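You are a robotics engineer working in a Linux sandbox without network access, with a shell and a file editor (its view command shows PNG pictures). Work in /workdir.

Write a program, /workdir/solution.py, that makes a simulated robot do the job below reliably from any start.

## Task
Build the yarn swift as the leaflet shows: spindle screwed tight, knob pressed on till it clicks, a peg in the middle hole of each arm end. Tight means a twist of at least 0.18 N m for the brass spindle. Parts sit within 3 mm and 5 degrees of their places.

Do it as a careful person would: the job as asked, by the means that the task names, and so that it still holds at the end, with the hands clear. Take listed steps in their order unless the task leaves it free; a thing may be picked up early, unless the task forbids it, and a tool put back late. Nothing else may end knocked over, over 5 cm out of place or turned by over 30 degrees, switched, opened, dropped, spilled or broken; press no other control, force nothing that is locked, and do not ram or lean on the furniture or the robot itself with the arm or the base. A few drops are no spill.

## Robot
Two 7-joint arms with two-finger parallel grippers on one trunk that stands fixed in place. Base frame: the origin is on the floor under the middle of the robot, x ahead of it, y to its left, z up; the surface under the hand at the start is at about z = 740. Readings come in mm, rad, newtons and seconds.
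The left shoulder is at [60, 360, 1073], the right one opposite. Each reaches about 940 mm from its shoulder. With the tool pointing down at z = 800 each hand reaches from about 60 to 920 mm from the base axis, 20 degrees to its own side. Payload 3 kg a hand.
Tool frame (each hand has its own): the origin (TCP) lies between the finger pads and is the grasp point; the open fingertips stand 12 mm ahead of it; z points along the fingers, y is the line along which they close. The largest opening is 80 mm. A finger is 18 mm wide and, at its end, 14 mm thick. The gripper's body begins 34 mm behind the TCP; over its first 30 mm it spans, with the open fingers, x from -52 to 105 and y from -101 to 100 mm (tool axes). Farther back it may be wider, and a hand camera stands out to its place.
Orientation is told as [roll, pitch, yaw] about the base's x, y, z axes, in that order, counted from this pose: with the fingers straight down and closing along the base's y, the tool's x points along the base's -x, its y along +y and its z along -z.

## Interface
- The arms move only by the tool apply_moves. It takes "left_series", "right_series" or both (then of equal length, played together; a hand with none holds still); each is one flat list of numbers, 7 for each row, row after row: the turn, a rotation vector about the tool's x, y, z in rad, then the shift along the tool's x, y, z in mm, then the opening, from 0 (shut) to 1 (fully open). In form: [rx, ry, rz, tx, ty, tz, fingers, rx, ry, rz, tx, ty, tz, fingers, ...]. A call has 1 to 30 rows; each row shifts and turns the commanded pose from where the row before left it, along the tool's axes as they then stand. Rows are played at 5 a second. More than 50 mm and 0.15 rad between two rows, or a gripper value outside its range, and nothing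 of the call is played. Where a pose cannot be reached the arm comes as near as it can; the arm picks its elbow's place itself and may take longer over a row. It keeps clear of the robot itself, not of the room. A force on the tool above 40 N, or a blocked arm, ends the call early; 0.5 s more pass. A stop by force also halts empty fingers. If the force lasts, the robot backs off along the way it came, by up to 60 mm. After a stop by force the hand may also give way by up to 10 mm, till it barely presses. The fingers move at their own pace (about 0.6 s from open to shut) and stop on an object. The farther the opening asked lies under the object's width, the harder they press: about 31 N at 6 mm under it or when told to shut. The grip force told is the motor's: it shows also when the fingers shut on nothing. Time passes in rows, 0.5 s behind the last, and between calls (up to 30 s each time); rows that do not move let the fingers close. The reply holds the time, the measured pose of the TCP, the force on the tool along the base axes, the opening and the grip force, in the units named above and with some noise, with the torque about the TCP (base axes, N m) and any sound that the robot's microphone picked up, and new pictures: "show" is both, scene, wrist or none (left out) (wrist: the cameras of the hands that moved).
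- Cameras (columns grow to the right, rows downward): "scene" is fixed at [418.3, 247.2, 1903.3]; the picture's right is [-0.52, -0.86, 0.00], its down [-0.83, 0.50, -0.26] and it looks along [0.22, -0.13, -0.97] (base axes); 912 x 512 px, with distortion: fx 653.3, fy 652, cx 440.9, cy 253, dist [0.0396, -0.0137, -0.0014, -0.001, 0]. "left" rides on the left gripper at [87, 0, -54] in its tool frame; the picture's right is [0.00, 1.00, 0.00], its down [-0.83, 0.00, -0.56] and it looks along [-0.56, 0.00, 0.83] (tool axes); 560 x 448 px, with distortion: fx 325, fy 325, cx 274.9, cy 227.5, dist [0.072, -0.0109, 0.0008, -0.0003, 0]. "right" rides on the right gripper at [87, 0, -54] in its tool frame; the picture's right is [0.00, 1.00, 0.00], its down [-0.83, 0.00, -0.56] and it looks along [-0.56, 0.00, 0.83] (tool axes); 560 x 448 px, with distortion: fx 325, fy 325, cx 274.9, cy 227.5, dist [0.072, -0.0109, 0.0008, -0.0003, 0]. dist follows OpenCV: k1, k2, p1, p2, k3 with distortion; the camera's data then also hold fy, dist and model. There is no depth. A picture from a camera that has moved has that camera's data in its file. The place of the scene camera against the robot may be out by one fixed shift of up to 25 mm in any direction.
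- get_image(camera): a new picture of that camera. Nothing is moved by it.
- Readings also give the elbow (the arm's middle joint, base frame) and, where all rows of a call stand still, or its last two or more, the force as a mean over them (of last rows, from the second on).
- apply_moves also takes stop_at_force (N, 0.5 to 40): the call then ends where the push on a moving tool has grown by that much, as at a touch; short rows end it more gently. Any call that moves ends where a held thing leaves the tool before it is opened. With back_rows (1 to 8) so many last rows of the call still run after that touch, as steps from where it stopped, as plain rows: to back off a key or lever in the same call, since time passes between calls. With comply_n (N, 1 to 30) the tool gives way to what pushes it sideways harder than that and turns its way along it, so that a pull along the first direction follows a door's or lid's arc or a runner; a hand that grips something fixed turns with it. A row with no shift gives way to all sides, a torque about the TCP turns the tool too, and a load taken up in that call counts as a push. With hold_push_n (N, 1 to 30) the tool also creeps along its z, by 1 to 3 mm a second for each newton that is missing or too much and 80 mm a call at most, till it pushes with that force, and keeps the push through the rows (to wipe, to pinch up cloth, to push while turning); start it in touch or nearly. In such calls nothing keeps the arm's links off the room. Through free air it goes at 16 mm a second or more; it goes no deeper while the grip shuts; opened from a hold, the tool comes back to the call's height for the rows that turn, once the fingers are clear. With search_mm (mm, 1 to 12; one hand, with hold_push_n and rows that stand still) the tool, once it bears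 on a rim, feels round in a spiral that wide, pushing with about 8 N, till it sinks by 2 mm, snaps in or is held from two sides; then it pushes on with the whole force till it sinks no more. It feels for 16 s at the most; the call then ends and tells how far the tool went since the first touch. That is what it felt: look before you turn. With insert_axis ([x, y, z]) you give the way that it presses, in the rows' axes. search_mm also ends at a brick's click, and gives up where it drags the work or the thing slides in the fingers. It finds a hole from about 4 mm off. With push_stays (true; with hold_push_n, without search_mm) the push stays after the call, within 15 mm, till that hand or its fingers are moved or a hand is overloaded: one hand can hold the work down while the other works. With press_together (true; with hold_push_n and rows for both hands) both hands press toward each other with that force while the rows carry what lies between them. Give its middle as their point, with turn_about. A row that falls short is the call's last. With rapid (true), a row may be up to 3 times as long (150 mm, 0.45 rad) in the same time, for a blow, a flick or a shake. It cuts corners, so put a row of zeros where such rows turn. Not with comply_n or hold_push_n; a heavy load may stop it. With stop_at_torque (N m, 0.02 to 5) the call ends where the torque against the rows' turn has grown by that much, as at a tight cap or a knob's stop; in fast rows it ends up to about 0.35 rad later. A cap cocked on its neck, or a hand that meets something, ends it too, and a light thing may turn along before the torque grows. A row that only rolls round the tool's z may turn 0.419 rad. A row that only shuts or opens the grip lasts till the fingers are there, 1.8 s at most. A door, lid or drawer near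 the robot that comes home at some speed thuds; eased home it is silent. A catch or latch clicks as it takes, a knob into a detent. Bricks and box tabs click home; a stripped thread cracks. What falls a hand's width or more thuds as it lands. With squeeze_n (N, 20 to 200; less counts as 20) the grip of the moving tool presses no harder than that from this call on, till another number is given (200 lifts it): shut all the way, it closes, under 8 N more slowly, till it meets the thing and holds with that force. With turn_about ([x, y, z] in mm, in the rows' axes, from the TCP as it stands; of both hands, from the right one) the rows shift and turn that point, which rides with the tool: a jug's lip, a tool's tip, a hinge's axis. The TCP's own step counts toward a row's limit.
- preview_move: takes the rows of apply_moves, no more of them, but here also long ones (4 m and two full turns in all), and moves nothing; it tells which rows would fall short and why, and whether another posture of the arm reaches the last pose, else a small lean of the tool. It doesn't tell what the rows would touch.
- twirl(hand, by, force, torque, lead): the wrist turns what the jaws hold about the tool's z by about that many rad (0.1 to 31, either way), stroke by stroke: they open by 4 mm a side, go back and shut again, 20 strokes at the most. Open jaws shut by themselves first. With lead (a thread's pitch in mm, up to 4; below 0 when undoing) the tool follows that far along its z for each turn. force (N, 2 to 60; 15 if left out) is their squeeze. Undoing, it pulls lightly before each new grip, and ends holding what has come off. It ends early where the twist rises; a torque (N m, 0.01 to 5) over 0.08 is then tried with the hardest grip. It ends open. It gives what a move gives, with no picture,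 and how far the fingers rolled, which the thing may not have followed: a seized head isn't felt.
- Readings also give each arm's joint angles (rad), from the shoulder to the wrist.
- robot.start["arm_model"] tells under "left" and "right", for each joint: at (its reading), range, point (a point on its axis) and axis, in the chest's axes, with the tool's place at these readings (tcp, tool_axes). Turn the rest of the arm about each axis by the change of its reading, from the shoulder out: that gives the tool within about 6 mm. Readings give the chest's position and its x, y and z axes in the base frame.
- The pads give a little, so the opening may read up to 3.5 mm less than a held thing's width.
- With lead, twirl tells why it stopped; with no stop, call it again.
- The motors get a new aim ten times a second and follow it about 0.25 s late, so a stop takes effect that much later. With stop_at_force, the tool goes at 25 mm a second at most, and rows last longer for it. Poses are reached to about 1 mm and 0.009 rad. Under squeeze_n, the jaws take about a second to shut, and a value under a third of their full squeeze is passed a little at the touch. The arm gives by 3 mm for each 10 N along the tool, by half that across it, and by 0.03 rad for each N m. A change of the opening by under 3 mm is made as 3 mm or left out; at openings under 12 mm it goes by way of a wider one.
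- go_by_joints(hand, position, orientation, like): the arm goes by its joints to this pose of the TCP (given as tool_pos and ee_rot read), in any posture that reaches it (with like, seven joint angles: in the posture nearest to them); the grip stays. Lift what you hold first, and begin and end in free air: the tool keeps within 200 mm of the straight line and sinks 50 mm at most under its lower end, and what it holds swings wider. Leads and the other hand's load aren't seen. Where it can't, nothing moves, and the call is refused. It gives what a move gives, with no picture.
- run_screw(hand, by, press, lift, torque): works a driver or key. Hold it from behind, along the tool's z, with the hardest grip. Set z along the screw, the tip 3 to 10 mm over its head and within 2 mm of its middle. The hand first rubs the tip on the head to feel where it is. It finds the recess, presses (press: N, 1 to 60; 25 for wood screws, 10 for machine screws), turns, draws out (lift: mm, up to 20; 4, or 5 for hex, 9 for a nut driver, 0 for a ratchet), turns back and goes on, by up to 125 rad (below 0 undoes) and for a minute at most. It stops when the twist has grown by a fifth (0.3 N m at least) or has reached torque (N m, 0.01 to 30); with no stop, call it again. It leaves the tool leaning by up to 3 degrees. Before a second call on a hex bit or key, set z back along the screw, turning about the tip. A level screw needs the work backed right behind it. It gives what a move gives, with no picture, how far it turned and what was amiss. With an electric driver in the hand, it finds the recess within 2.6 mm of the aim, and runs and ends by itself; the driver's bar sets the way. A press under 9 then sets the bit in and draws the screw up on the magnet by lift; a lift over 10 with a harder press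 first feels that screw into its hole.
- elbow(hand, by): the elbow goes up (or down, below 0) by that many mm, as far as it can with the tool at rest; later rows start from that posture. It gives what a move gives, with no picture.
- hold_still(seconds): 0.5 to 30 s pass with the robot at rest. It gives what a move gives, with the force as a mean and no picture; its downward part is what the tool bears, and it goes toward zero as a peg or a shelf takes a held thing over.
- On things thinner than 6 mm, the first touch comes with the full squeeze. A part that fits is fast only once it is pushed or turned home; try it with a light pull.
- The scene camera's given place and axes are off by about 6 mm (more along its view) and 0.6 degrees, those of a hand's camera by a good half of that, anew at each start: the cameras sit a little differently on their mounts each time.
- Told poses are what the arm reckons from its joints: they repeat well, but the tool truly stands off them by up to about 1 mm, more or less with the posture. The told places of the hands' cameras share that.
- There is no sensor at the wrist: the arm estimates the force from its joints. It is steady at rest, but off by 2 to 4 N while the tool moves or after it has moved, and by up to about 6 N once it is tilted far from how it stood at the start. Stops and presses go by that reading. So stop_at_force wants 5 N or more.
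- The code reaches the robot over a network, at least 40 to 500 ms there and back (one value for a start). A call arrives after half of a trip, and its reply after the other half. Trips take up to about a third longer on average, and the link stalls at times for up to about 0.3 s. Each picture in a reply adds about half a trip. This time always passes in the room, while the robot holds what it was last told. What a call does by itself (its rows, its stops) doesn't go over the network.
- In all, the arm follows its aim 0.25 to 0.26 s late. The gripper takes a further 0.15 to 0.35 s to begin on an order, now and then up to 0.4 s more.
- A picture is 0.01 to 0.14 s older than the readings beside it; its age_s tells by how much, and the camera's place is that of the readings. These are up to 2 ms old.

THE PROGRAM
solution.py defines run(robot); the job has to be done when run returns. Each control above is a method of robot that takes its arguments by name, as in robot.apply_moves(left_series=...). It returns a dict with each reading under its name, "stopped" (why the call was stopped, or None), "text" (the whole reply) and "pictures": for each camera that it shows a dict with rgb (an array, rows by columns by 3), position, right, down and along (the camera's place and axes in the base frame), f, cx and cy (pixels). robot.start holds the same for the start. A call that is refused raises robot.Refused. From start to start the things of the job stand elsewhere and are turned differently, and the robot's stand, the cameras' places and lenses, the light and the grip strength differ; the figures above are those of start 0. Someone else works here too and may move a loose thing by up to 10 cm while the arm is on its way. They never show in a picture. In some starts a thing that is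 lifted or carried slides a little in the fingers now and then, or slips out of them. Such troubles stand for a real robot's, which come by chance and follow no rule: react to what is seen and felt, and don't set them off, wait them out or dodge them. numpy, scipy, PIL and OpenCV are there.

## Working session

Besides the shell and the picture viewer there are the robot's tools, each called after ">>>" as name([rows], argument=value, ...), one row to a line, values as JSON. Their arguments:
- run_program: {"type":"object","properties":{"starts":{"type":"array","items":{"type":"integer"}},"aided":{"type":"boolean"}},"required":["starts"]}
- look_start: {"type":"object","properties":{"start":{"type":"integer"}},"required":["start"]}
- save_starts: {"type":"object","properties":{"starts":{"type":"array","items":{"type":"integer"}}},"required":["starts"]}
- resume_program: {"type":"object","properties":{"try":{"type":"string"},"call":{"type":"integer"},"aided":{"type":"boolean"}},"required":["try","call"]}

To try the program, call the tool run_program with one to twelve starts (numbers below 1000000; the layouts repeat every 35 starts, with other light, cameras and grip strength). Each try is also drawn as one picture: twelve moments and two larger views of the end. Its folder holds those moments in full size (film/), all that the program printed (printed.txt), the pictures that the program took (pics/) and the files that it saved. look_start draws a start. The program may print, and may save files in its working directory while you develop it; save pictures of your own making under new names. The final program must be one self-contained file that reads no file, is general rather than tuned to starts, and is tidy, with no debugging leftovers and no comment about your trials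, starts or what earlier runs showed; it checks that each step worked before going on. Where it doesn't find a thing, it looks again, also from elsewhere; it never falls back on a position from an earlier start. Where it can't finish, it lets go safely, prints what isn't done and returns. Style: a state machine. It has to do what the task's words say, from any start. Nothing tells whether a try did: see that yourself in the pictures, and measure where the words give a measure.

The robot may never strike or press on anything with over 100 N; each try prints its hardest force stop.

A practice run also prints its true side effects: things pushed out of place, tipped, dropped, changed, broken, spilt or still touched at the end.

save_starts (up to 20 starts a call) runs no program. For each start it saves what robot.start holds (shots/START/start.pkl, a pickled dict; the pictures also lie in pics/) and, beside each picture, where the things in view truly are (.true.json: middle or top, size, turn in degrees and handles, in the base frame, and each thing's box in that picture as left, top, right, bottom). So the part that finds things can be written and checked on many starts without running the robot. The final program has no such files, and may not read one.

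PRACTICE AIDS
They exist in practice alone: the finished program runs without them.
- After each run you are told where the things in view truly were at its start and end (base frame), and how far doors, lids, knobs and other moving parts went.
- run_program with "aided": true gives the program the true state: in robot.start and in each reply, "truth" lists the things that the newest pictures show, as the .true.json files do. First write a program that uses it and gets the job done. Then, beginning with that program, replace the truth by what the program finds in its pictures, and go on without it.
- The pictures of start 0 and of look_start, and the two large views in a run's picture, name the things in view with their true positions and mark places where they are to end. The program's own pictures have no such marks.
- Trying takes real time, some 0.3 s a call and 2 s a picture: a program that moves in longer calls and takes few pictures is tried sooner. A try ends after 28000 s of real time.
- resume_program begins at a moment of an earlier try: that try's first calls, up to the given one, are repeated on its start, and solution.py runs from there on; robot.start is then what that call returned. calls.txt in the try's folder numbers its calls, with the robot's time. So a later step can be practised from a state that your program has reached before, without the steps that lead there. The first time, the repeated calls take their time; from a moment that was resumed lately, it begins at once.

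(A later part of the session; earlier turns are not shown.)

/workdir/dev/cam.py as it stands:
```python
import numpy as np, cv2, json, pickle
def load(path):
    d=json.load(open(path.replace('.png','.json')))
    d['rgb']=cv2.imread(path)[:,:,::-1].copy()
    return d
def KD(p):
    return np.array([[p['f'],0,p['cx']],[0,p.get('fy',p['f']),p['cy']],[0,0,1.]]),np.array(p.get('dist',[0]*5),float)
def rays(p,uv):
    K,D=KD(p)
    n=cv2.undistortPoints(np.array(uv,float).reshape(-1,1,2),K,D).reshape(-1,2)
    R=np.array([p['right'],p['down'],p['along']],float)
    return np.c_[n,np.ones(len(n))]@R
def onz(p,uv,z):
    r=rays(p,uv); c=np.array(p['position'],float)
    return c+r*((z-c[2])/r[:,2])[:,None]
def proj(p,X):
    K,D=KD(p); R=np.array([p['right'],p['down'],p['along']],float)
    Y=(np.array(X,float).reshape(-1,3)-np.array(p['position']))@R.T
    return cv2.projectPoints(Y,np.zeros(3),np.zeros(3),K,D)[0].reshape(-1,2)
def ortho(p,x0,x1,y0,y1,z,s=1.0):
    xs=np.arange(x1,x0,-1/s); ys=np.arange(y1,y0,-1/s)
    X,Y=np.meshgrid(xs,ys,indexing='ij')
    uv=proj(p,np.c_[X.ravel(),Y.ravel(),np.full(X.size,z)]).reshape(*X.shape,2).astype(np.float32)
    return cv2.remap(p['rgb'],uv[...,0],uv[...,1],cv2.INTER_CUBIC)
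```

View /tmp/o.png

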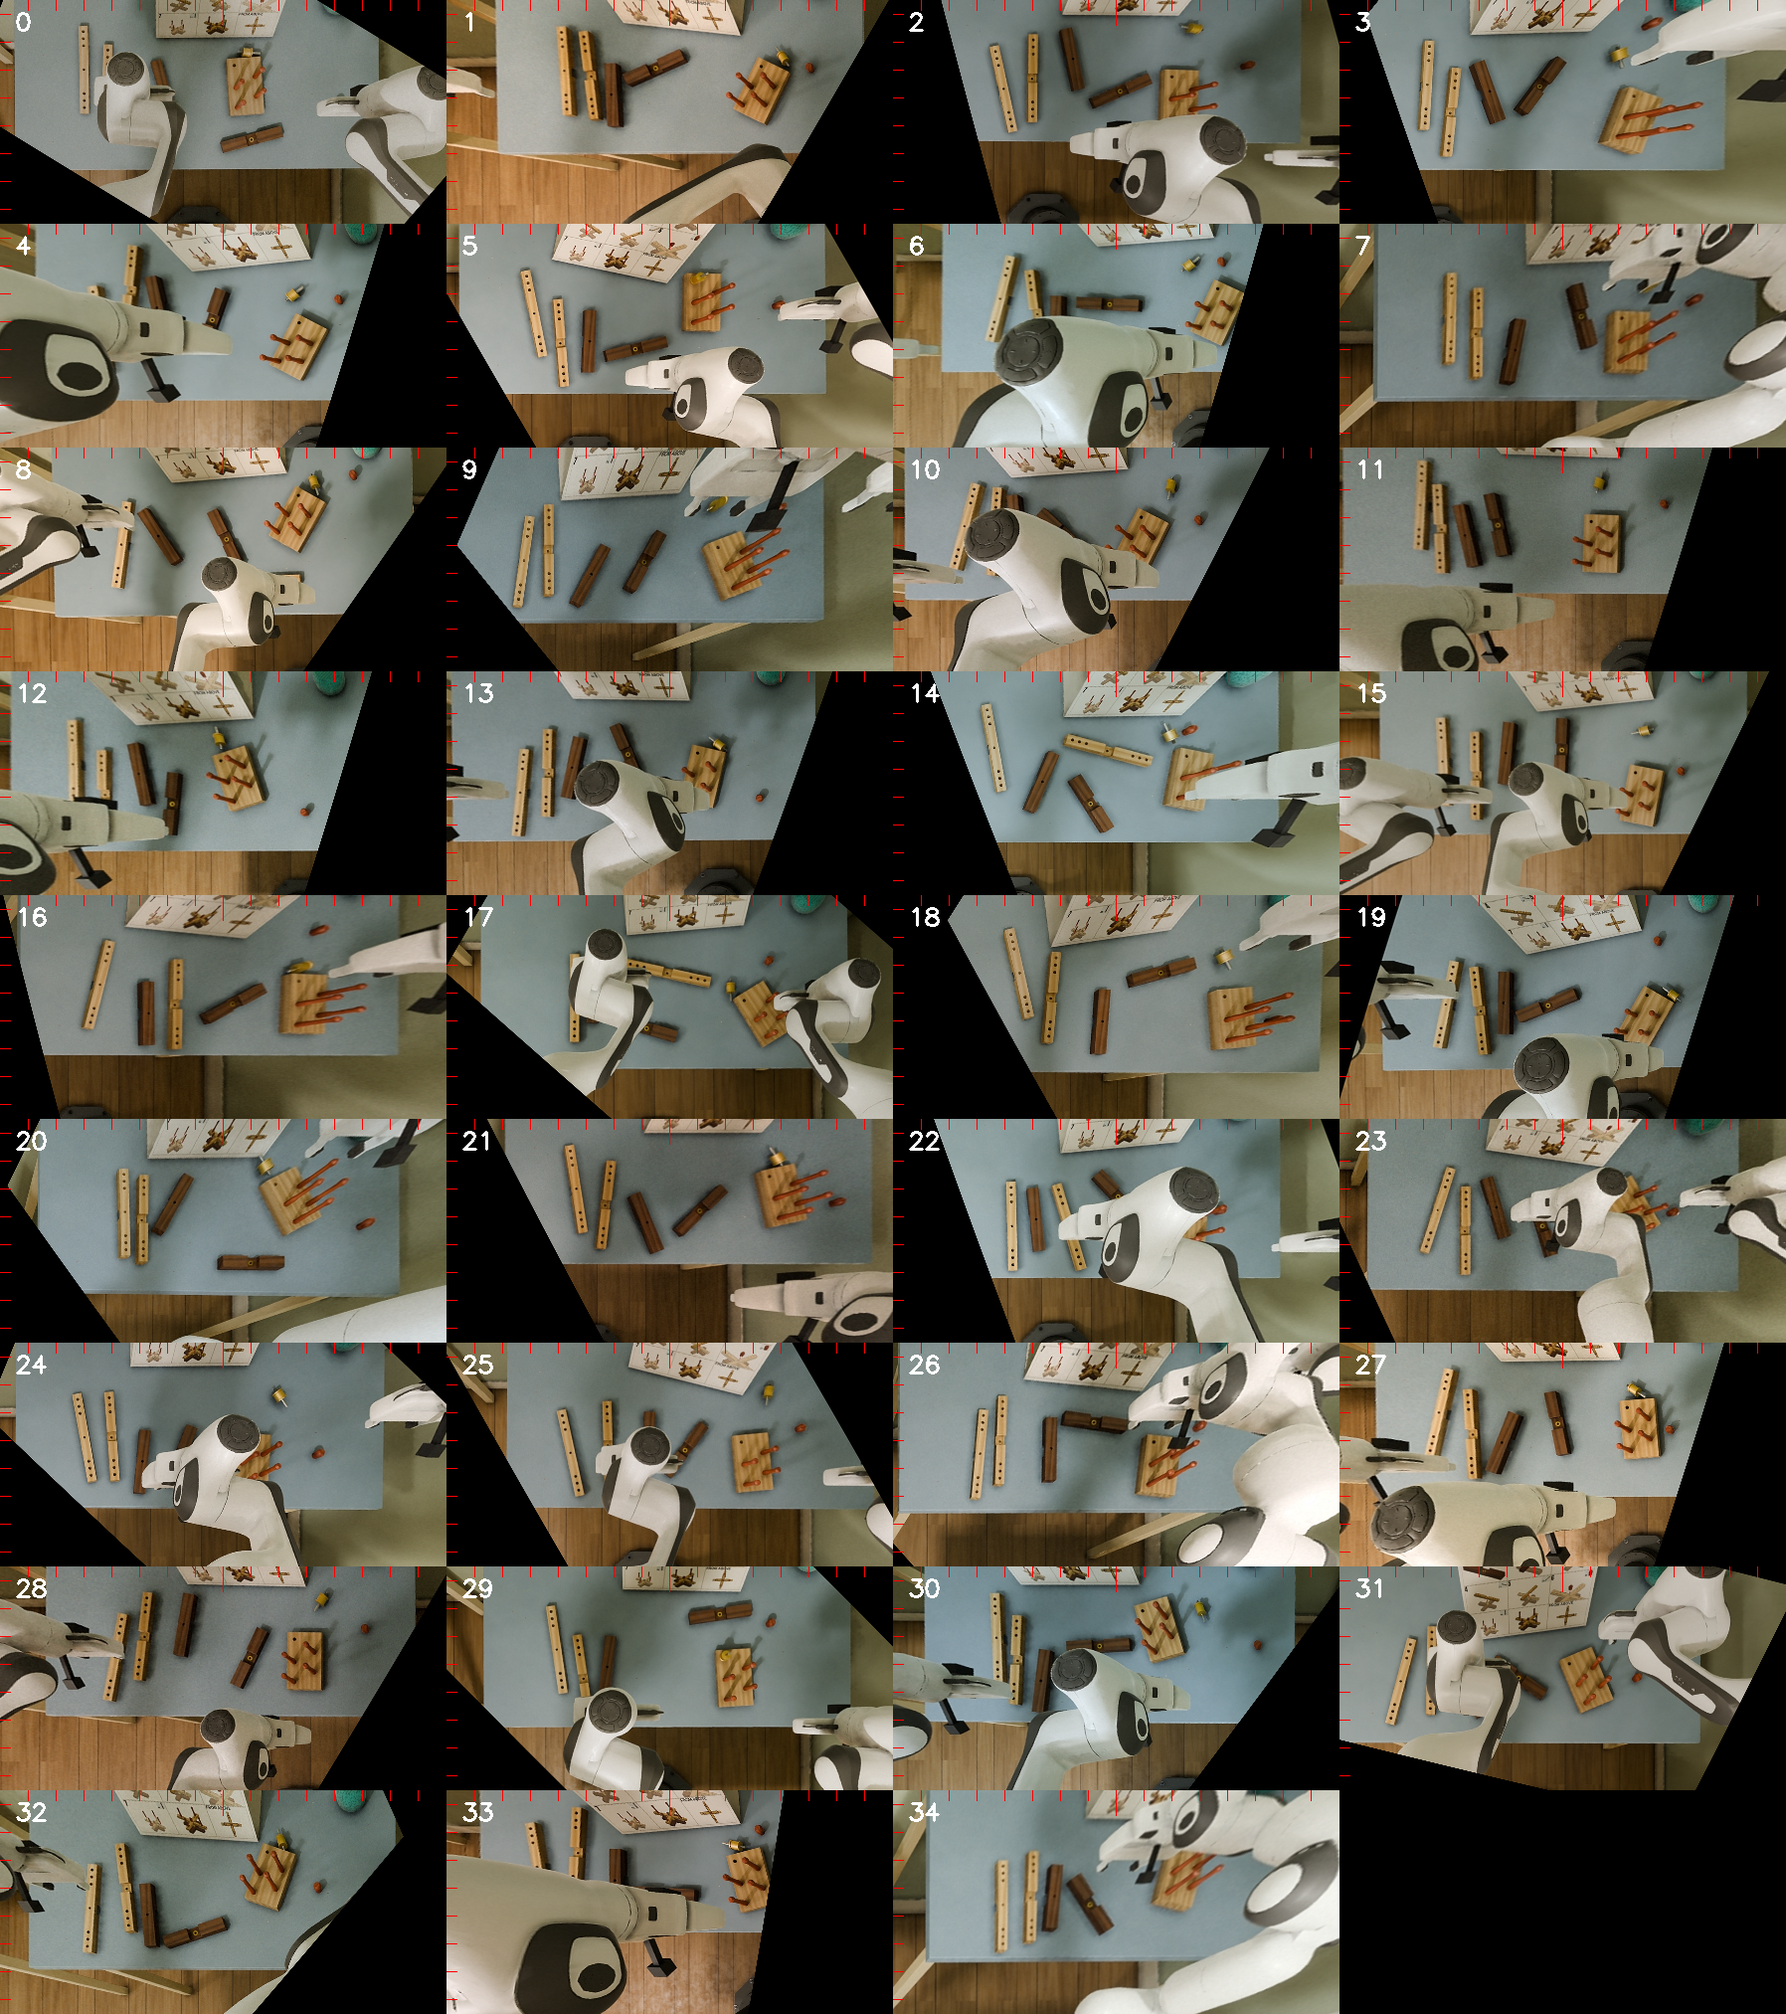

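```bash
cd /workdir; cat > dev/mo.py <<'E'
import numpy as np, cv2, pickle
from scipy.spatial.transform import Rotation as Rot
R0=np.diag([-1.,1,-1])
def rpy(r,p,y): return Rot.from_euler('xyz',[r,p,y]).as_matrix()@R0
class M:
    def __init__(s,robot):
        s.r=robot; s.last=robot.start; s.op={'left':1.,'right':1.}
    def pose(s,h):
        return np.array(s.last[h+'_tool_pos'],float), rpy(*s.last[h+'_ee_rot'])
    def rows(s,h,p,R,op=None,step=40,ang=0.13,n=1,frm=None):
        p0,Ra=frm or s.pose(h)
        op=s.op[h] if op is None else op
        s.op[h]=op
        rv=Rot.from_matrix(Ra.T@R).as_rotvec()
        n=int(max(n,np.ceil(np.linalg.norm(p-p0)/step),np.ceil(np.linalg.norm(rv)/ang)))
        out=[];Rc=Ra
        for i in range(n):
            out.append([*(rv/n),*(Rc.T@(p-p0)/n),op]); Rc=Rc@Rot.from_rotvec(rv/n).as_matrix()
        return out
    def play(s,h,rows,show=None,**kw):
        for i in range(0,len(rows),30):
            k=dict(kw)
            if show and i+30>=len(rows): k['show']=show
            s.last=s.r.apply_moves(**{h+'_series':[float(v) for r in rows[i:i+30] for v in r]},**k)
            if s.last['stopped']: print('stopped',s.last['stopped']); break
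        return s.last
    def go(s,h,p,R,op=None,show=None,step=40,n=1,**kw):
        p=np.array(p,float)
        r=s.play(h,s.rows(h,p,R,op,step=step,n=n),show,**kw)
        q,Q=s.pose(h)
        print(h,'go',p.round(1),'err',(q-p).round(1),np.round(Rot.from_matrix(Q@R.T).as_rotvec(),4),'F',r[h+'_contact_force'],'w',r[h+'_gripper_width'],'t',r['clock'])
        return r
CAM=np.array([87,0,-54.]); ALONG=np.array([-.562,0,.827])
def lookpose(target,dist,R):
    return np.array(target)-dist*(R@ALONG)-R@CAM
E
cat dev/mo.py > solution.py; cat >> solution.py <<'E'
def run(robot):
    m=M(robot)
    print(robot.start.keys()); print(robot.start.get('truth'))
    m.go('left',[500,450,1100],rpy(0,0,0))
    R=rpy(0,-0.35,0)
    for y in (130,30,-70):
        for x,z in ((1010,900),(955,810)):
            r=m.go('right',lookpose([x,y,z],230,R),R,show='wrist')
    print(r['text']); print(r.get('truth'))
    m.go('right',[600,-150,1000],rpy(0,0,0))
    R=rpy(0,0.6,0)
    m.go('right',lookpose([548,-96,760],230,R),R,show='wrist')
    R=rpy(0,0.0,0)
    m.go('right',lookpose([548,-96,760],200,R),R,show='wrist')
    m.go('right',[600,-100,950],rpy(0,0,0),show='wrist')
    m.go('right',lookpose([750,-80,770],250,R),R,show='wrist')
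    m.go('right',lookpose([850,-80,760],250,R),R,show='wrist')
    m.go('right',[600,-350,950],rpy(0,0,0))
    m.go('right',lookpose([720,-430,750],150,R),R,show='wrist')
    m.go('right',[500,-400,1000],rpy(0,0,0))
    m.go('left',lookpose([750,450,750],250,R),R,show='wrist')
    m.go('left',lookpose([750,230,750],220,R),R,show='both')
    print(m.last['text']); print(m.last.get('truth'))
E
```

```text
(no output)
```

>>> run_program(starts=[0], aided=true)

```text
start 0: the program ran to its end; ended at 41 s after 18 calls; force stops 0; side effects: none; picture: runs/004_start0/film.png
truly, at the start (base frame, mm): 
truly, at the end (base frame, mm): 
 -0.052, 1.126, -0.159]
left_elbow: [36.1, 371.1, 1399.0]
right_tool_pos: [868.0, -70.4, 922.5]
right_ee_rot: [-0.005, -0.347, 0.003]
right_contact_force: [1.3, 2.5, 0.0]
right_moment: [-0.11, 0.05, -0.29]
right_gripper_width: 80.2
right_gripper_force: 0.1
right_joint angles: [0.375, 1.112, -0.023, 0.796, -0.136, 0.915, 0.431]
right_elbow: [357.9, -245.1, 1139.1]
right joints allow a turn about the tool's z of: [1.745, -4.189]
chest position: [-0.0, 0.2, 1072.9]
chest axes: [[1.0, -0.0001, 0.0], [0.0001, 1.0, 0.0], [0.0, 0.0, 1.0]]
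[]
right go [ 600. -150. 1000.] err [ 1.   1.1 -0.2] [ 0.    -0.005  0.001] F [0.5, 1.0, 2.1] w 80.2 t 16.3
right go [590.  -96.  896.3] err [-0.9  0.1  0.8] [ 0.0017 -0.     -0.0041] F [0.9, 0.5, 1.0] w 80.2 t 18.2
right go [522.6 -96.  871.4] err [ 0.  -0.2 -0.7] [ 0.003  0.002 -0.002] F [0.5, -0.9, 1.0] w 80.2 t 20.4
right go [ 600. -100.  950.] err [0.5 0.7 0.7] [-0.002 -0.002  0.002] F [0.7, 1.5, 0.0] w 80.2 t 22.2
right go [696.5 -80.  922.8] err [-0.8 -0.1 -0.5] [-0.005  0.003  0.   ] F [1.5, 2.4, 1.3] w 80.2 t 23.9
right go [796.5 -80.  912.8] err [0.1 0.7 1.4] [ 0.004  0.002 -0.   ] F [0.3, 0.9, -0.1] w 80.2 t 26.3
right go [ 600. -350.  950.] err [ 0.6  0.3 -2.3] [-0.     0.002  0.002] F [2.2, 1.6, 0.2] w 80.2 t 30.0
right go [ 722.7 -430.   820. ] err [-0.2 -1.8  1.4] [-0.     0.002  0.002] F [2.0, 1.1, 0.4] w 80.2 t 32.8
right go [ 500. -400. 1000.] err [-0.6  1.3 -1.8] [-0.002 -0.003 -0.   ] F [0.9, 1.6, -1.0] w 80.2 t 35.6
left go [696.5 450.  902.8] err [-0.1  0.6  1. ] [ 0.     0.002 -0.002] F [0.1, 0.5, -0.2] w 80.2 t 37.9
left go [713.4 230.  877.9] err [ 2.2  0.3 -0.7] [0.002 0.    0.003] F [-2.0, 1.2, -1.7] w 80.2 t 40.2
clock: 40.2
left_tool_pos: [715.6, 230.3, 877.2]
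left_ee_rot: [0.002, 0.0, 0.003]
left_contact_force: [-2.0, 1.2, -1.7]
left_moment: [0.04, -0.32, -0.05]
left_gripper_width: 80.2
left_gripper_force: 0.1
left_joint angles: [0.237, 0.593, -0.047, 1.737, 0.033, 0.813, 0.178]
left_elbow: [299.1, 306.0, 1288.9]
right_tool_pos: [499.1, -399.0, 998.9]
right_ee_rot: [-0.002, -0.003, 0.0]
right_contact_force: [2.6, 0.8, 0.5]
right_moment: [-0.14, 0.17, -0.09]
right_gripper_width: 80.2
right_gripper_force: 0.2
right_joint angles: [-0.012, -0.223, -0.077, 2.522, -0.024, 0.84, -0.072]
right_elbow: [70.1, -366.2, 1399.0]
left joints allow a turn about the tool's z of: [4.363, -2.269]
chest position: [0.1, 0.4, 1072.9]
chest axes: [[1.0, -0.0001, -0.0001], [0.0001, 1.0, -0.0002], [0.0001, 0.0002, 1.0]]
[]
```

```bash
cd /workdir; ls runs/004_start0 runs/004_start0/*; cat runs/004_start0/calls.txt | cut -c1-200; head -20 runs/004_start0/printed.txt; cat > dev/mont.py <<'E'
import sys,cv2,numpy as np
def mont(files,out,cols=3,rot=False,scale=1):
    ims=[cv2.imread(f) if isinstance(f,str) else f for f in files]
    h=max(i.shape[0] for i in ims); w=max(i.shape[1] for i in ims)
    o=[]
    for f,i in zip(files,ims):
        if rot: i=i[::-1,::-1]
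        c=np.zeros((h,w,3),np.uint8); c[:i.shape[0],:i.shape[1]]=i
        if scale!=1: c=cv2.resize(c,None,fx=scale,fy=scale,interpolation=cv2.INTER_CUBIC if scale>1 else cv2.INTER_AREA)
        if isinstance(f,str): cv2.putText(c,f.split('/')[-1][:-4],(4,16),0,0.5,(255,255,255),1)
        o.append(c)
    while len(o)%cols: o.append(o[0]*0)
    cv2.imwrite(out,np.vstack([np.hstack(o[i:i+cols]) for i in range(0,len(o),cols)]))
if __name__=='__main__':
    a=sys.argv[1:]
    mont(a[4:],a[0],int(a[1]),int(a[2]),float(a[3]))
E
python3 dev/mont.py /tmp/a.png 3 1 1.2 $(ls runs/004_start0/pics/*right.png | sed -n 2,7p)
```

```text
runs/004_start0/calls.txt
runs/004_start0/film.png
runs/004_start0/printed.txt
runs/004_start0/solution.py

runs/004_start0:
calls.txt
film
film.png
pics
printed.txt
solution.py

runs/004_start0/film:
00_0s.png
01_5s.png
02_5s.png
03_10s.png
04_16s.png
05_22s.png
06_22s.png
07_30s.png
08_36s.png
09_40s.png
10_40s.png
11_41s.png

runs/004_start0/pics:
000_left.json
000_left.png
000_right.json
000_right.png
000_scene.json
000_scene.png
002_right.json
002_right.png
004_right.json
004_right.png
005_right.json
005_right.png
006_right.json
006_right.png
007_right.json
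007_right.png
009_right.json
009_right.png
012_right.json
012_right.png
013_right.json
013_right.png
014_right.json
014_right.png
016_right.json
016_right.png
017_right.json
017_right.png
020_right.json
020_right.png
023_left.json
023_left.png
024_left.json
024_left.png
024_scene.json
024_scene.png
1 1.8 s apply_moves
2 5.2 s apply_moves
3 6.5 s apply_moves
4 7.8 s apply_moves
5 9.1 s apply_moves
6 10.5 s apply_moves
7 12.7 s apply_moves
8 16.3 s apply_moves
9 18.2 s apply_moves
10 20.4 s apply_moves
11 22.2 s apply_moves
12 23.9 s apply_moves
13 26.3 s apply_moves
14 30.0 s apply_moves
15 32.8 s apply_moves
16 35.6 s apply_moves
17 37.9 s apply_moves
18 40.2 s apply_moves
dict_keys(['stopped', 'text', 'clock', 'left_tool_pos', 'left_ee_rot', 'left_contact_force', 'left_moment', 'left_gripper_width', 'left_gripper_force', 'left_joint angles', 'left_elbow', 'right_tool_pos', 'right_ee_rot', 'right_contact_force', 'right_moment', 'right_gripper_width', 'right_gripper_force', 'right_joint angles', 'right_elbow', 'chest position', 'chest axes', 'truth', 'pictures', 'arm_model'])
[]
left go [ 500.  450. 1100.] err [-0.7  0.3  0.4] [-0.002 -0.002 -0.002] F [1.0, -0.4, -1.5] w 80.2 t 1.8
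right go [ 923.6  130.  1013.5] err [-110.7 -123.9    6.4] [ 0.0021  0.109  -0.0024] F [1.4, 1.0, 1.3] w 80.2 t 5.2
right go [868.6 130.  923.5] err [ -55.3 -121.8   94. ] [ 0.0021  0.109  -0.0024] F [0.2, 1.4, -0.1] w 80.2 t 6.5
right go [ 923.6   30.  1013.5] err [-110.3  -21.9    3.9] [ 0.0021  0.109  -0.0024] F [0.2, 1.3, -0.1] w 80.2 t 7.8
right go [868.6  30.  923.5] err [-52.9 -21.4  88.8] [0.0018 0.1    0.0026] F [-0.8, 1.6, -0.3] w 80.2 t 9.1
right go [ 923.6  -70.  1013.5] err [-105.6   76.3   -1.3] [0.0037 0.095  0.0032] F [1.7, 0.5, -1.2] w 80.2 t 10.5
right go [868.6 -70.  923.5] err [-0.6 -0.4 -1. ] [-0.0047  0.003   0.0013] F [1.3, 2.5, 0.0] w 80.2 t 12.7
clock: 12.7
left_tool_pos: [499.9, 449.6, 1100.1]
left_ee_rot: [0.0, 0.0, -0.002]
left_contact_force: [-1.1, -0.3, -0.6]
left_moment: [0.13, -0.08, -0.01]
left_gripper_width: 80.2
left_gripper_force: 0.1
left_joint angles: [-0.038, -0.323, -0.15, 2.337, -0.052, 1.126, -0.159]
left_elbow: [36.1, 371.1, 1399.0]
right_tool_pos: [868.0, -70.4, 922.5]
right_ee_rot: [-0.005, -0.347, 0.003]
```

View /tmp/a.png

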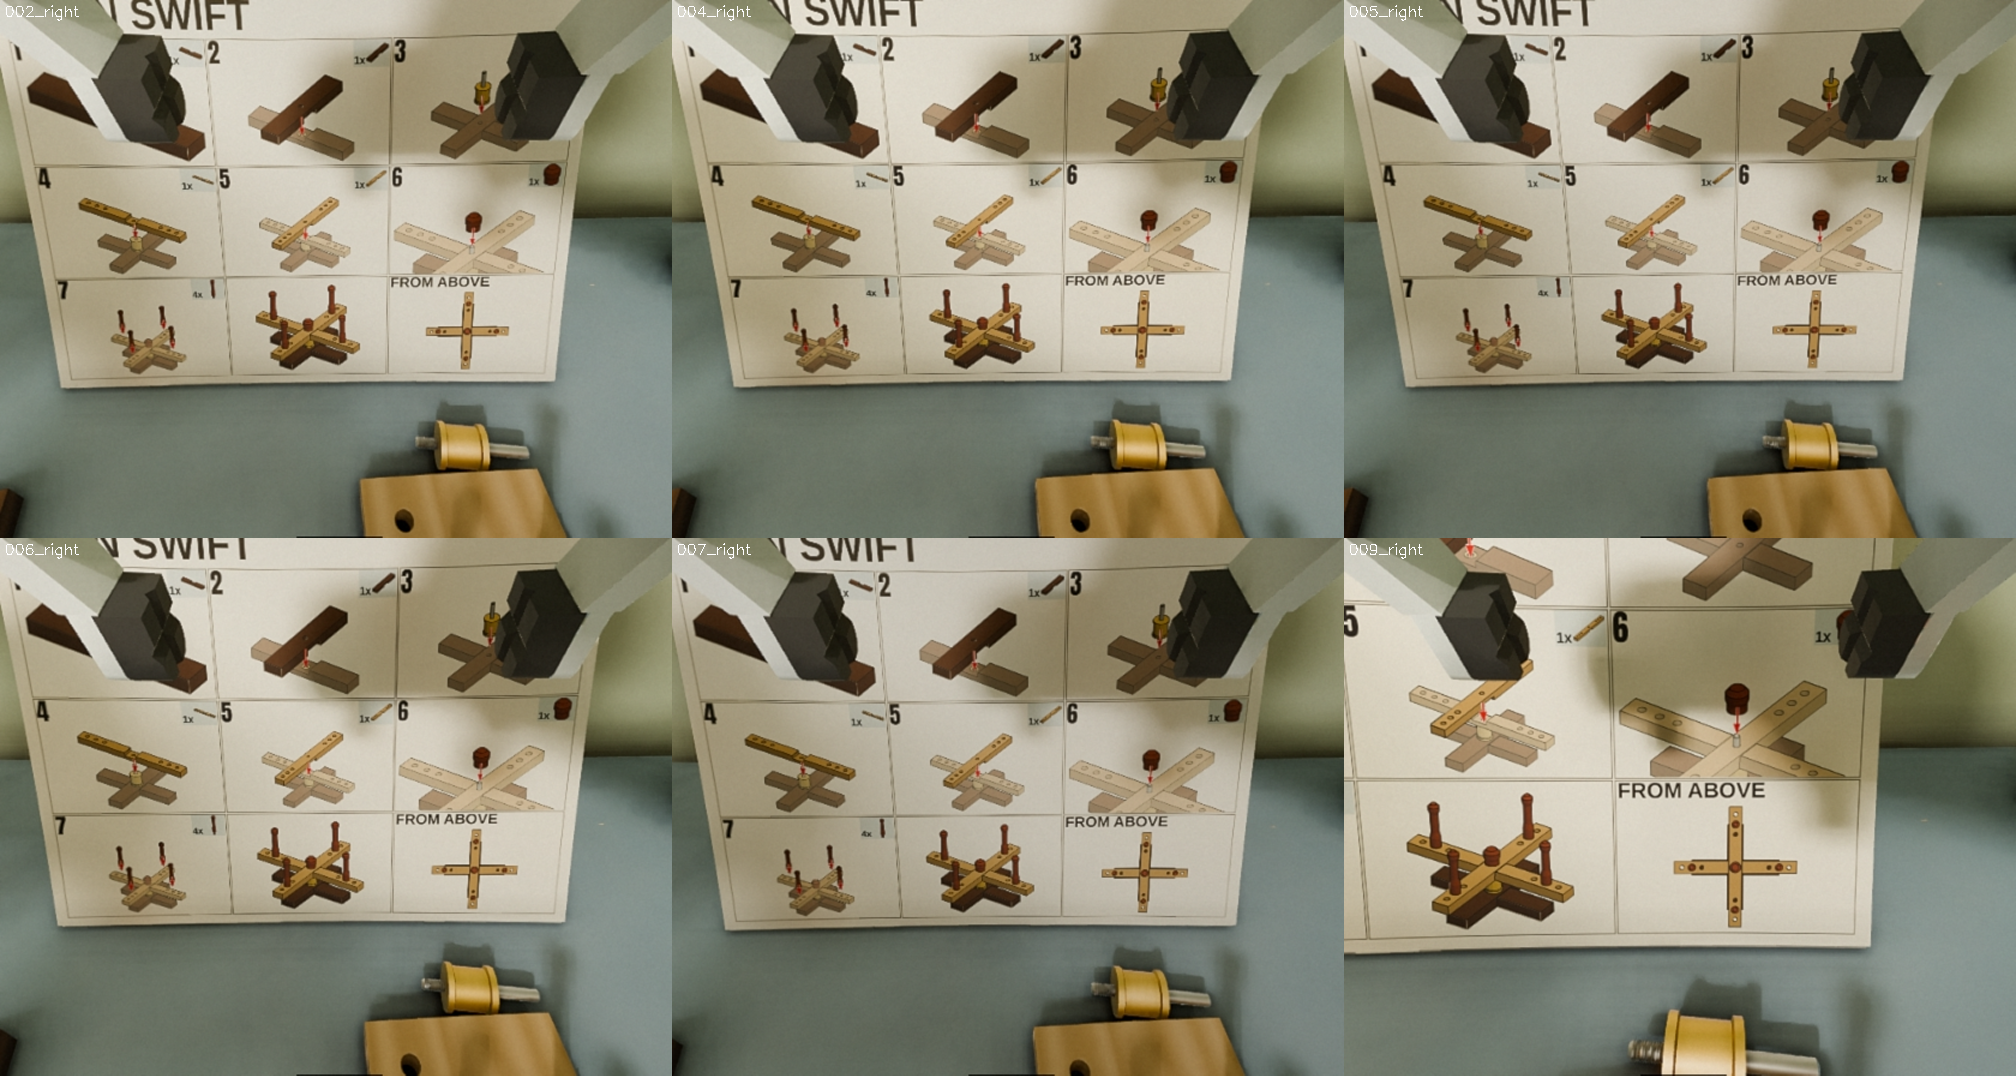

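```bash
cd /workdir; python3 dev/mont.py /tmp/a.png 3 1 1.2 $(ls runs/004_start0/pics/*right.png | sed -n 8,14p) runs/004_start0/pics/02*_left.png; sed -n 20,60p runs/004_start0/printed.txt | cut -c1-200 | head -5
```

```text
right_ee_rot: [-0.005, -0.347, 0.003]
right_contact_force: [1.3, 2.5, 0.0]
right_moment: [-0.11, 0.05, -0.29]
right_gripper_width: 80.2
right_gripper_force: 0.1
```

View /tmp/a.png

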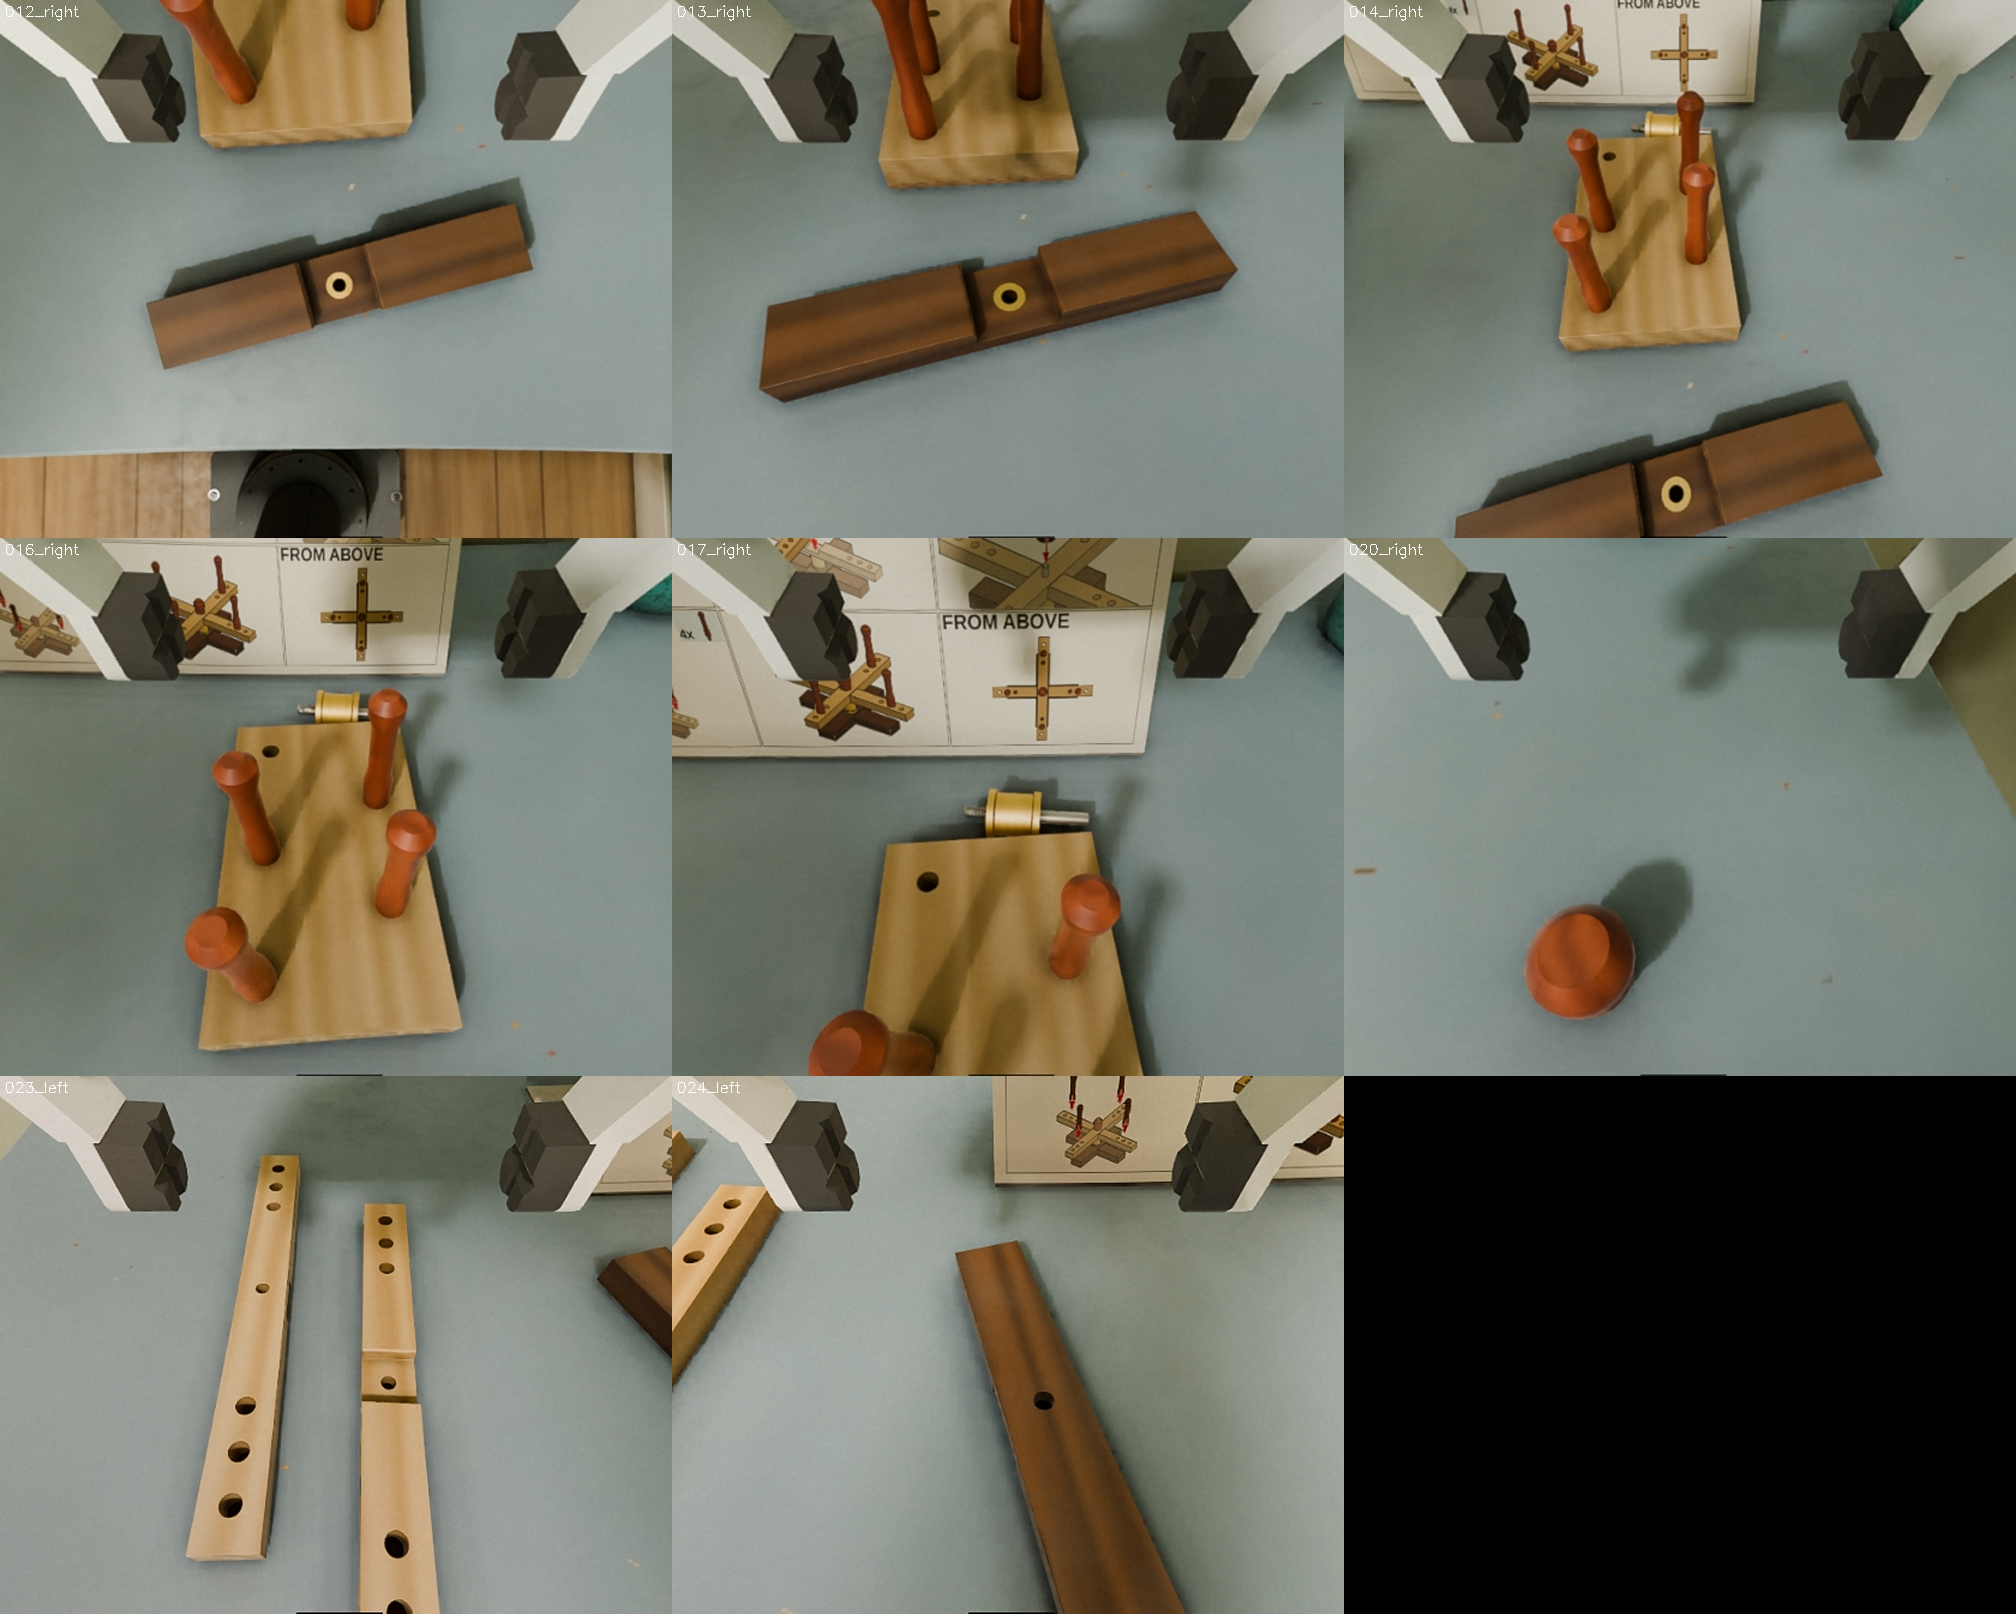

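View /workdir/runs/004_start0/film.png

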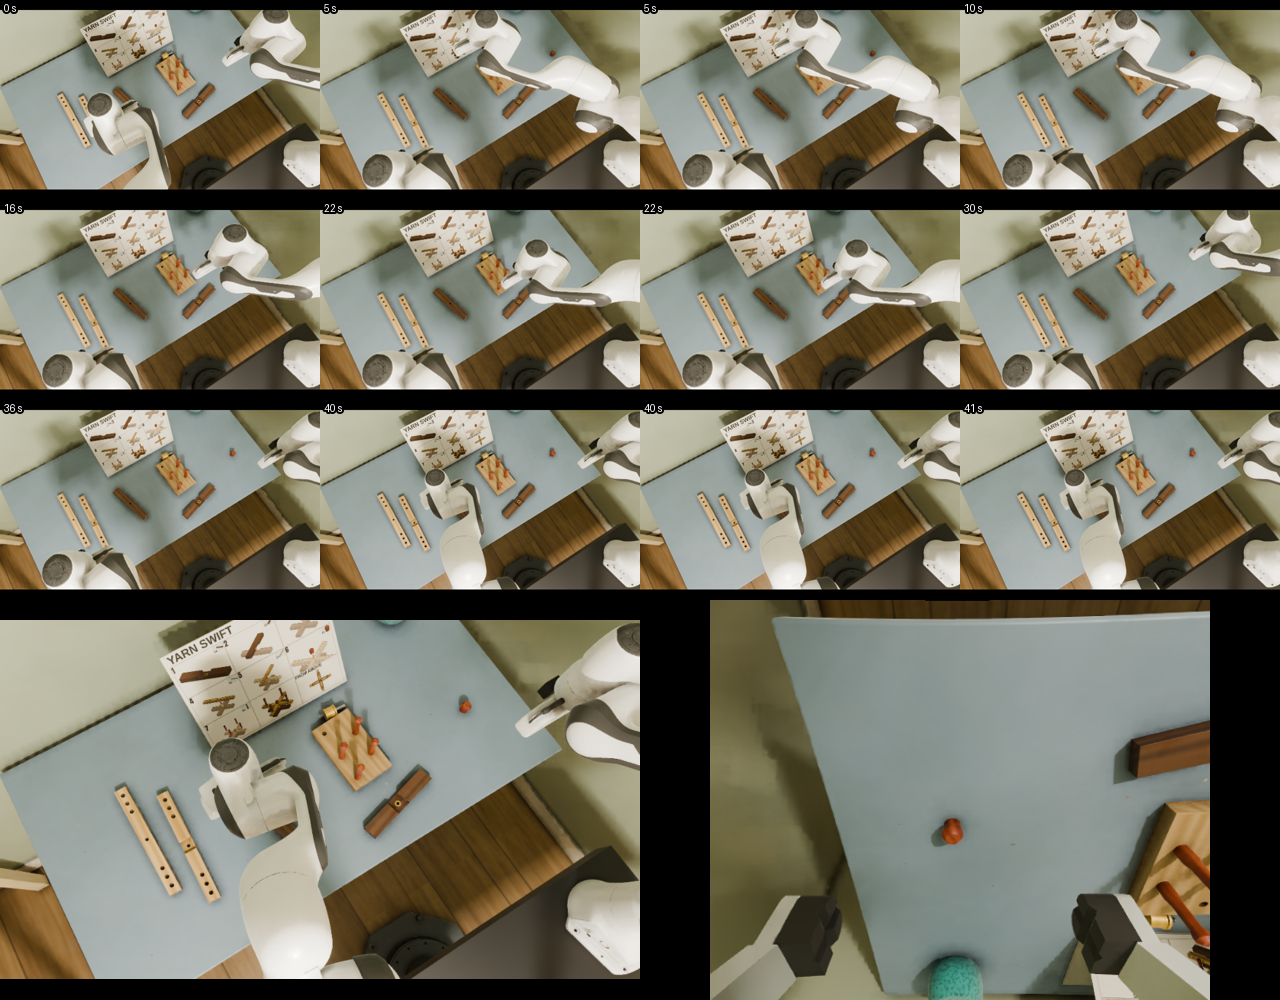

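```bash
cd /workdir; python3 -c "
import cv2,numpy as np
def crop(f,x,y,w,h,s):
    im=cv2.imread('runs/004_start0/pics/'+f+'.png')[y:y+h,x:x+w]
    return cv2.resize(im,None,fx=s,fy=s,interpolation=cv2.INTER_NEAREST)
a=crop('012_right',220,160,130,100,6); b=crop('002_right',110,45,130,100,6); c=crop('023_left',180,145,130,100,6); d=crop('013_right',200,150,130,100,6)
cv2.imwrite('/tmp/a.png',np.vstack([np.hstack([a,b]),np.hstack([c,d])]))
import sys; sys.path.insert(0,'dev')
from cam import *
import glob
"
sed -n 1,200p runs/004_start0/printed.txt | grep -c go
```

```text
18
```

View /tmp/a.png

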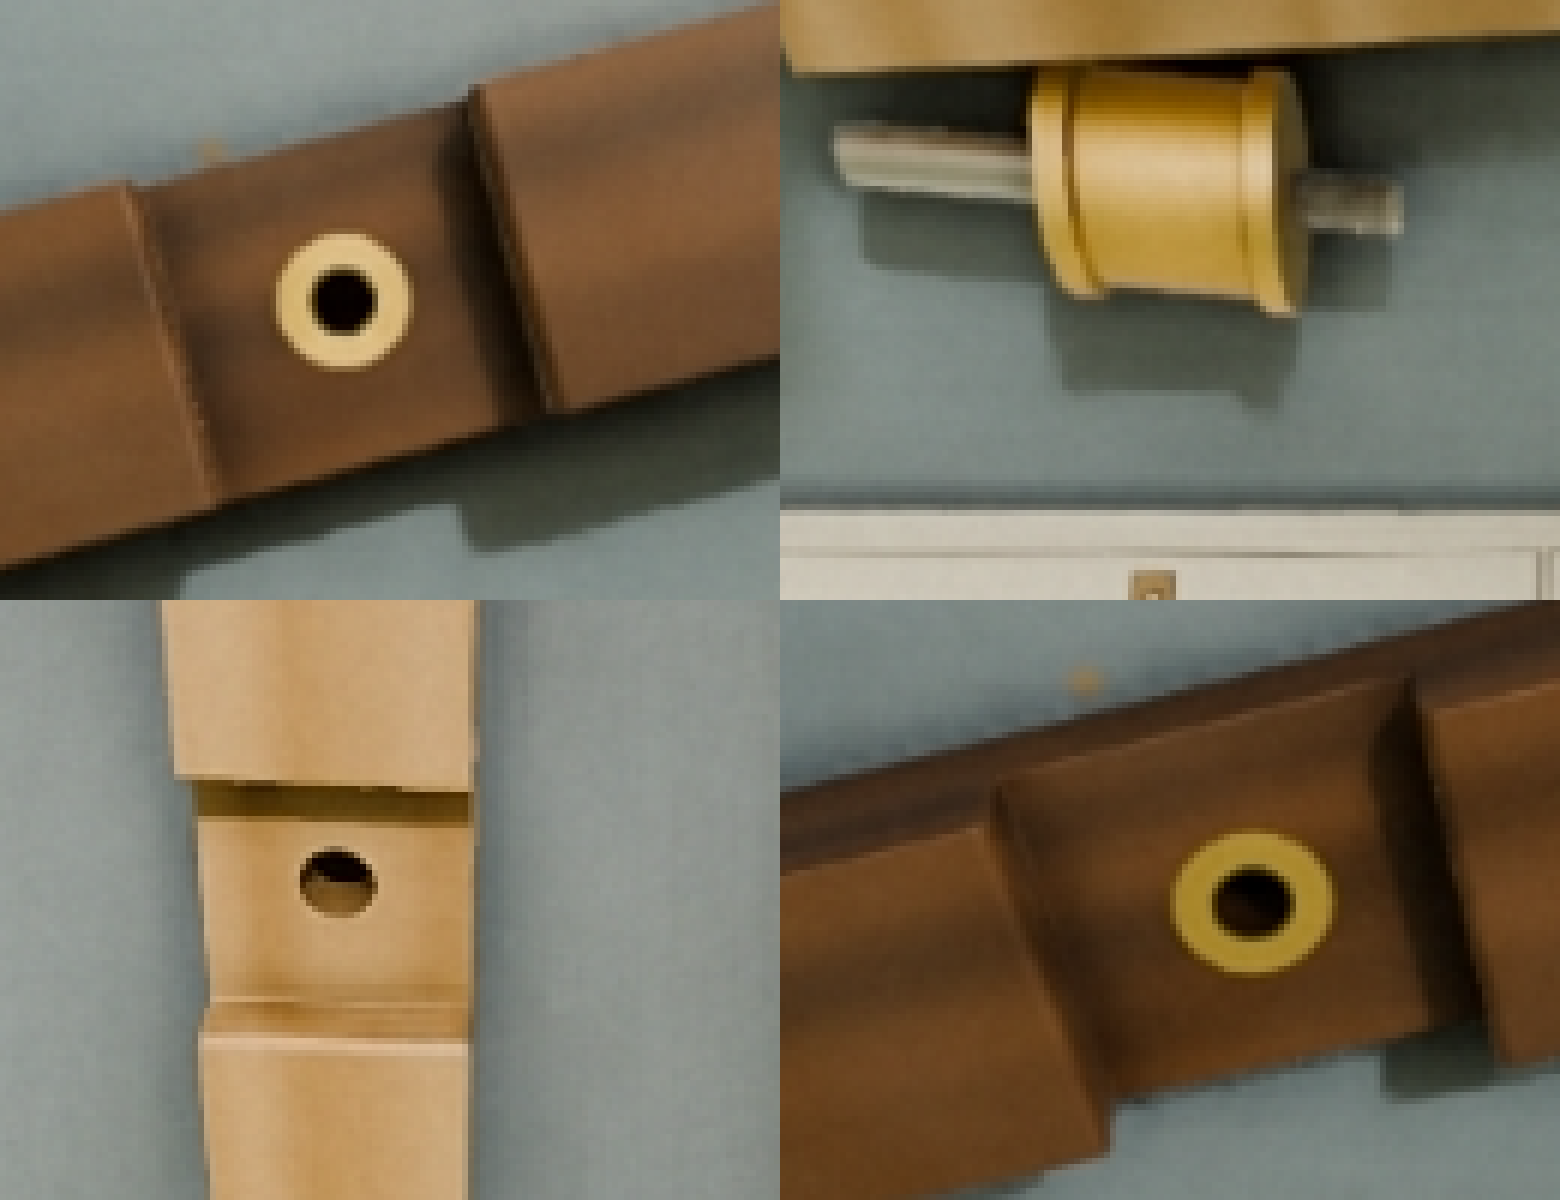

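```bash
cd /workdir; cat >> dev/cam.py <<'E'
def tri(obs):
    A=np.zeros((3,3));b=np.zeros(3)
    for p,uv in obs:
        r=rays(p,[uv])[0]; r/=np.linalg.norm(r); M=np.eye(3)-np.outer(r,r); A+=M; b+=M@np.array(p['position'])
    return np.linalg.solve(A,b)
E
python3 -c "
import sys; sys.path.insert(0,'dev')
from cam import *
L=lambda n: load('runs/004_start0/pics/'+n+'.png')
def u(x,y,c,r): return (559.5-(x-672*c)/1.2,447.5-(y-538*r)/1.2)
a,b,c,d,e,f,g,h=[L(n) for n in '012_right 013_right 014_right 016_right 017_right 020_right 023_left 024_left'.split()]
print('insert',tri([(a,u(339,285,0,0)),(b,u(1009,297,1,0)),(c,u(1676,494,2,0))]))
print('foot corner',tri([(a,u(515,205,0,0)),(b,u(1197,211,1,0)),(c,u(1845,402,2,0))]))
print('foot corner',tri([(a,u(532,269,0,0)),(b,u(1237,269,1,0)),(c,u(1882,475,2,0))]))
print('foot corner',tri([(a,u(164,369,0,0)),(b,u(760,388,1,0))]))
print('block hole',tri([(c,u(1609,157,2,0)),(d,u(270,751,0,1)),(e,u(928,882,1,1))]))
print('peg far right',tri([(c,u(1691,97,2,0)),(d,u(388,699,0,1)),(e,u(1094,893,1,1))]))
print('peg far left',tri([(c,u(1581,134,2,0)),(d,u(233,763,0,1)),(e,u(835,1052,1,1))]))
print('peg near left',tri([(c,u(1570,223,2,0)),(d,u(207,932,0,1))]))
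print('peg near right',tri([(c,u(1700,171,2,0)),(d,u(412,827,0,1))]))
print('knob',tri([(f,u(1573,950,2,1)),(L('000_right'),(149,190))]))
print('arms',onz(g,[u(262,1288,0,2),u(245,1405,0,2),u(238,1451,0,2),u(230,1505,0,2),u(274,1207,0,2),u(278,1168,0,2),u(186,1555,0,2),u(264,1552,0,2),u(388,1382,0,2),u(386,1243,0,2)],758))
print('upper foot',onz(h,[u(1043,1400,1,2),u(956,1253,1,2),u(1017,1242,1,2)],764))
"

```

```text
insert [533.01647987 -94.20068905 750.20783335]
foot corner [ 579.5451163  -195.29110677  762.22745339]
foot corner [ 542.64469713 -205.63744679  760.999557  ]
foot corner [485.97160127   7.57063169 760.04680292]
block hole [794.50363587 -30.63592137 764.13459662]
peg far right [ 755.39399779 -103.63595037  847.95853072]
peg far left [714.37182165 -35.31926011 849.28354492]
peg near left [645.16127014 -38.96698022 848.08821552]
peg near right [ 684.10302475 -107.74271916  848.16604525]
knob [ 659.96795892 -402.9956802   766.04468535]
arms [[786.69260335 503.89726427 758.        ]
 [700.97838465 503.51518002 758.        ]
 [675.4701796  503.41442781 758.        ]
 [649.86642644 503.1254753  758.        ]
 [871.35700791 503.59672816 758.        ]
 [922.93288533 504.79560881 758.        ]
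 [629.88692294 518.8175901  758.        ]
 [630.46414438 484.75152918 758.        ]
 [715.13534598 423.51150432 758.        ]
 [830.57319951 417.36996919 758.        ]]
upper foot [[707.58678255 216.74869554 764.        ]
 [804.95262813 265.65561501 764.        ]
 [814.71911345 228.72674742 764.        ]]
```

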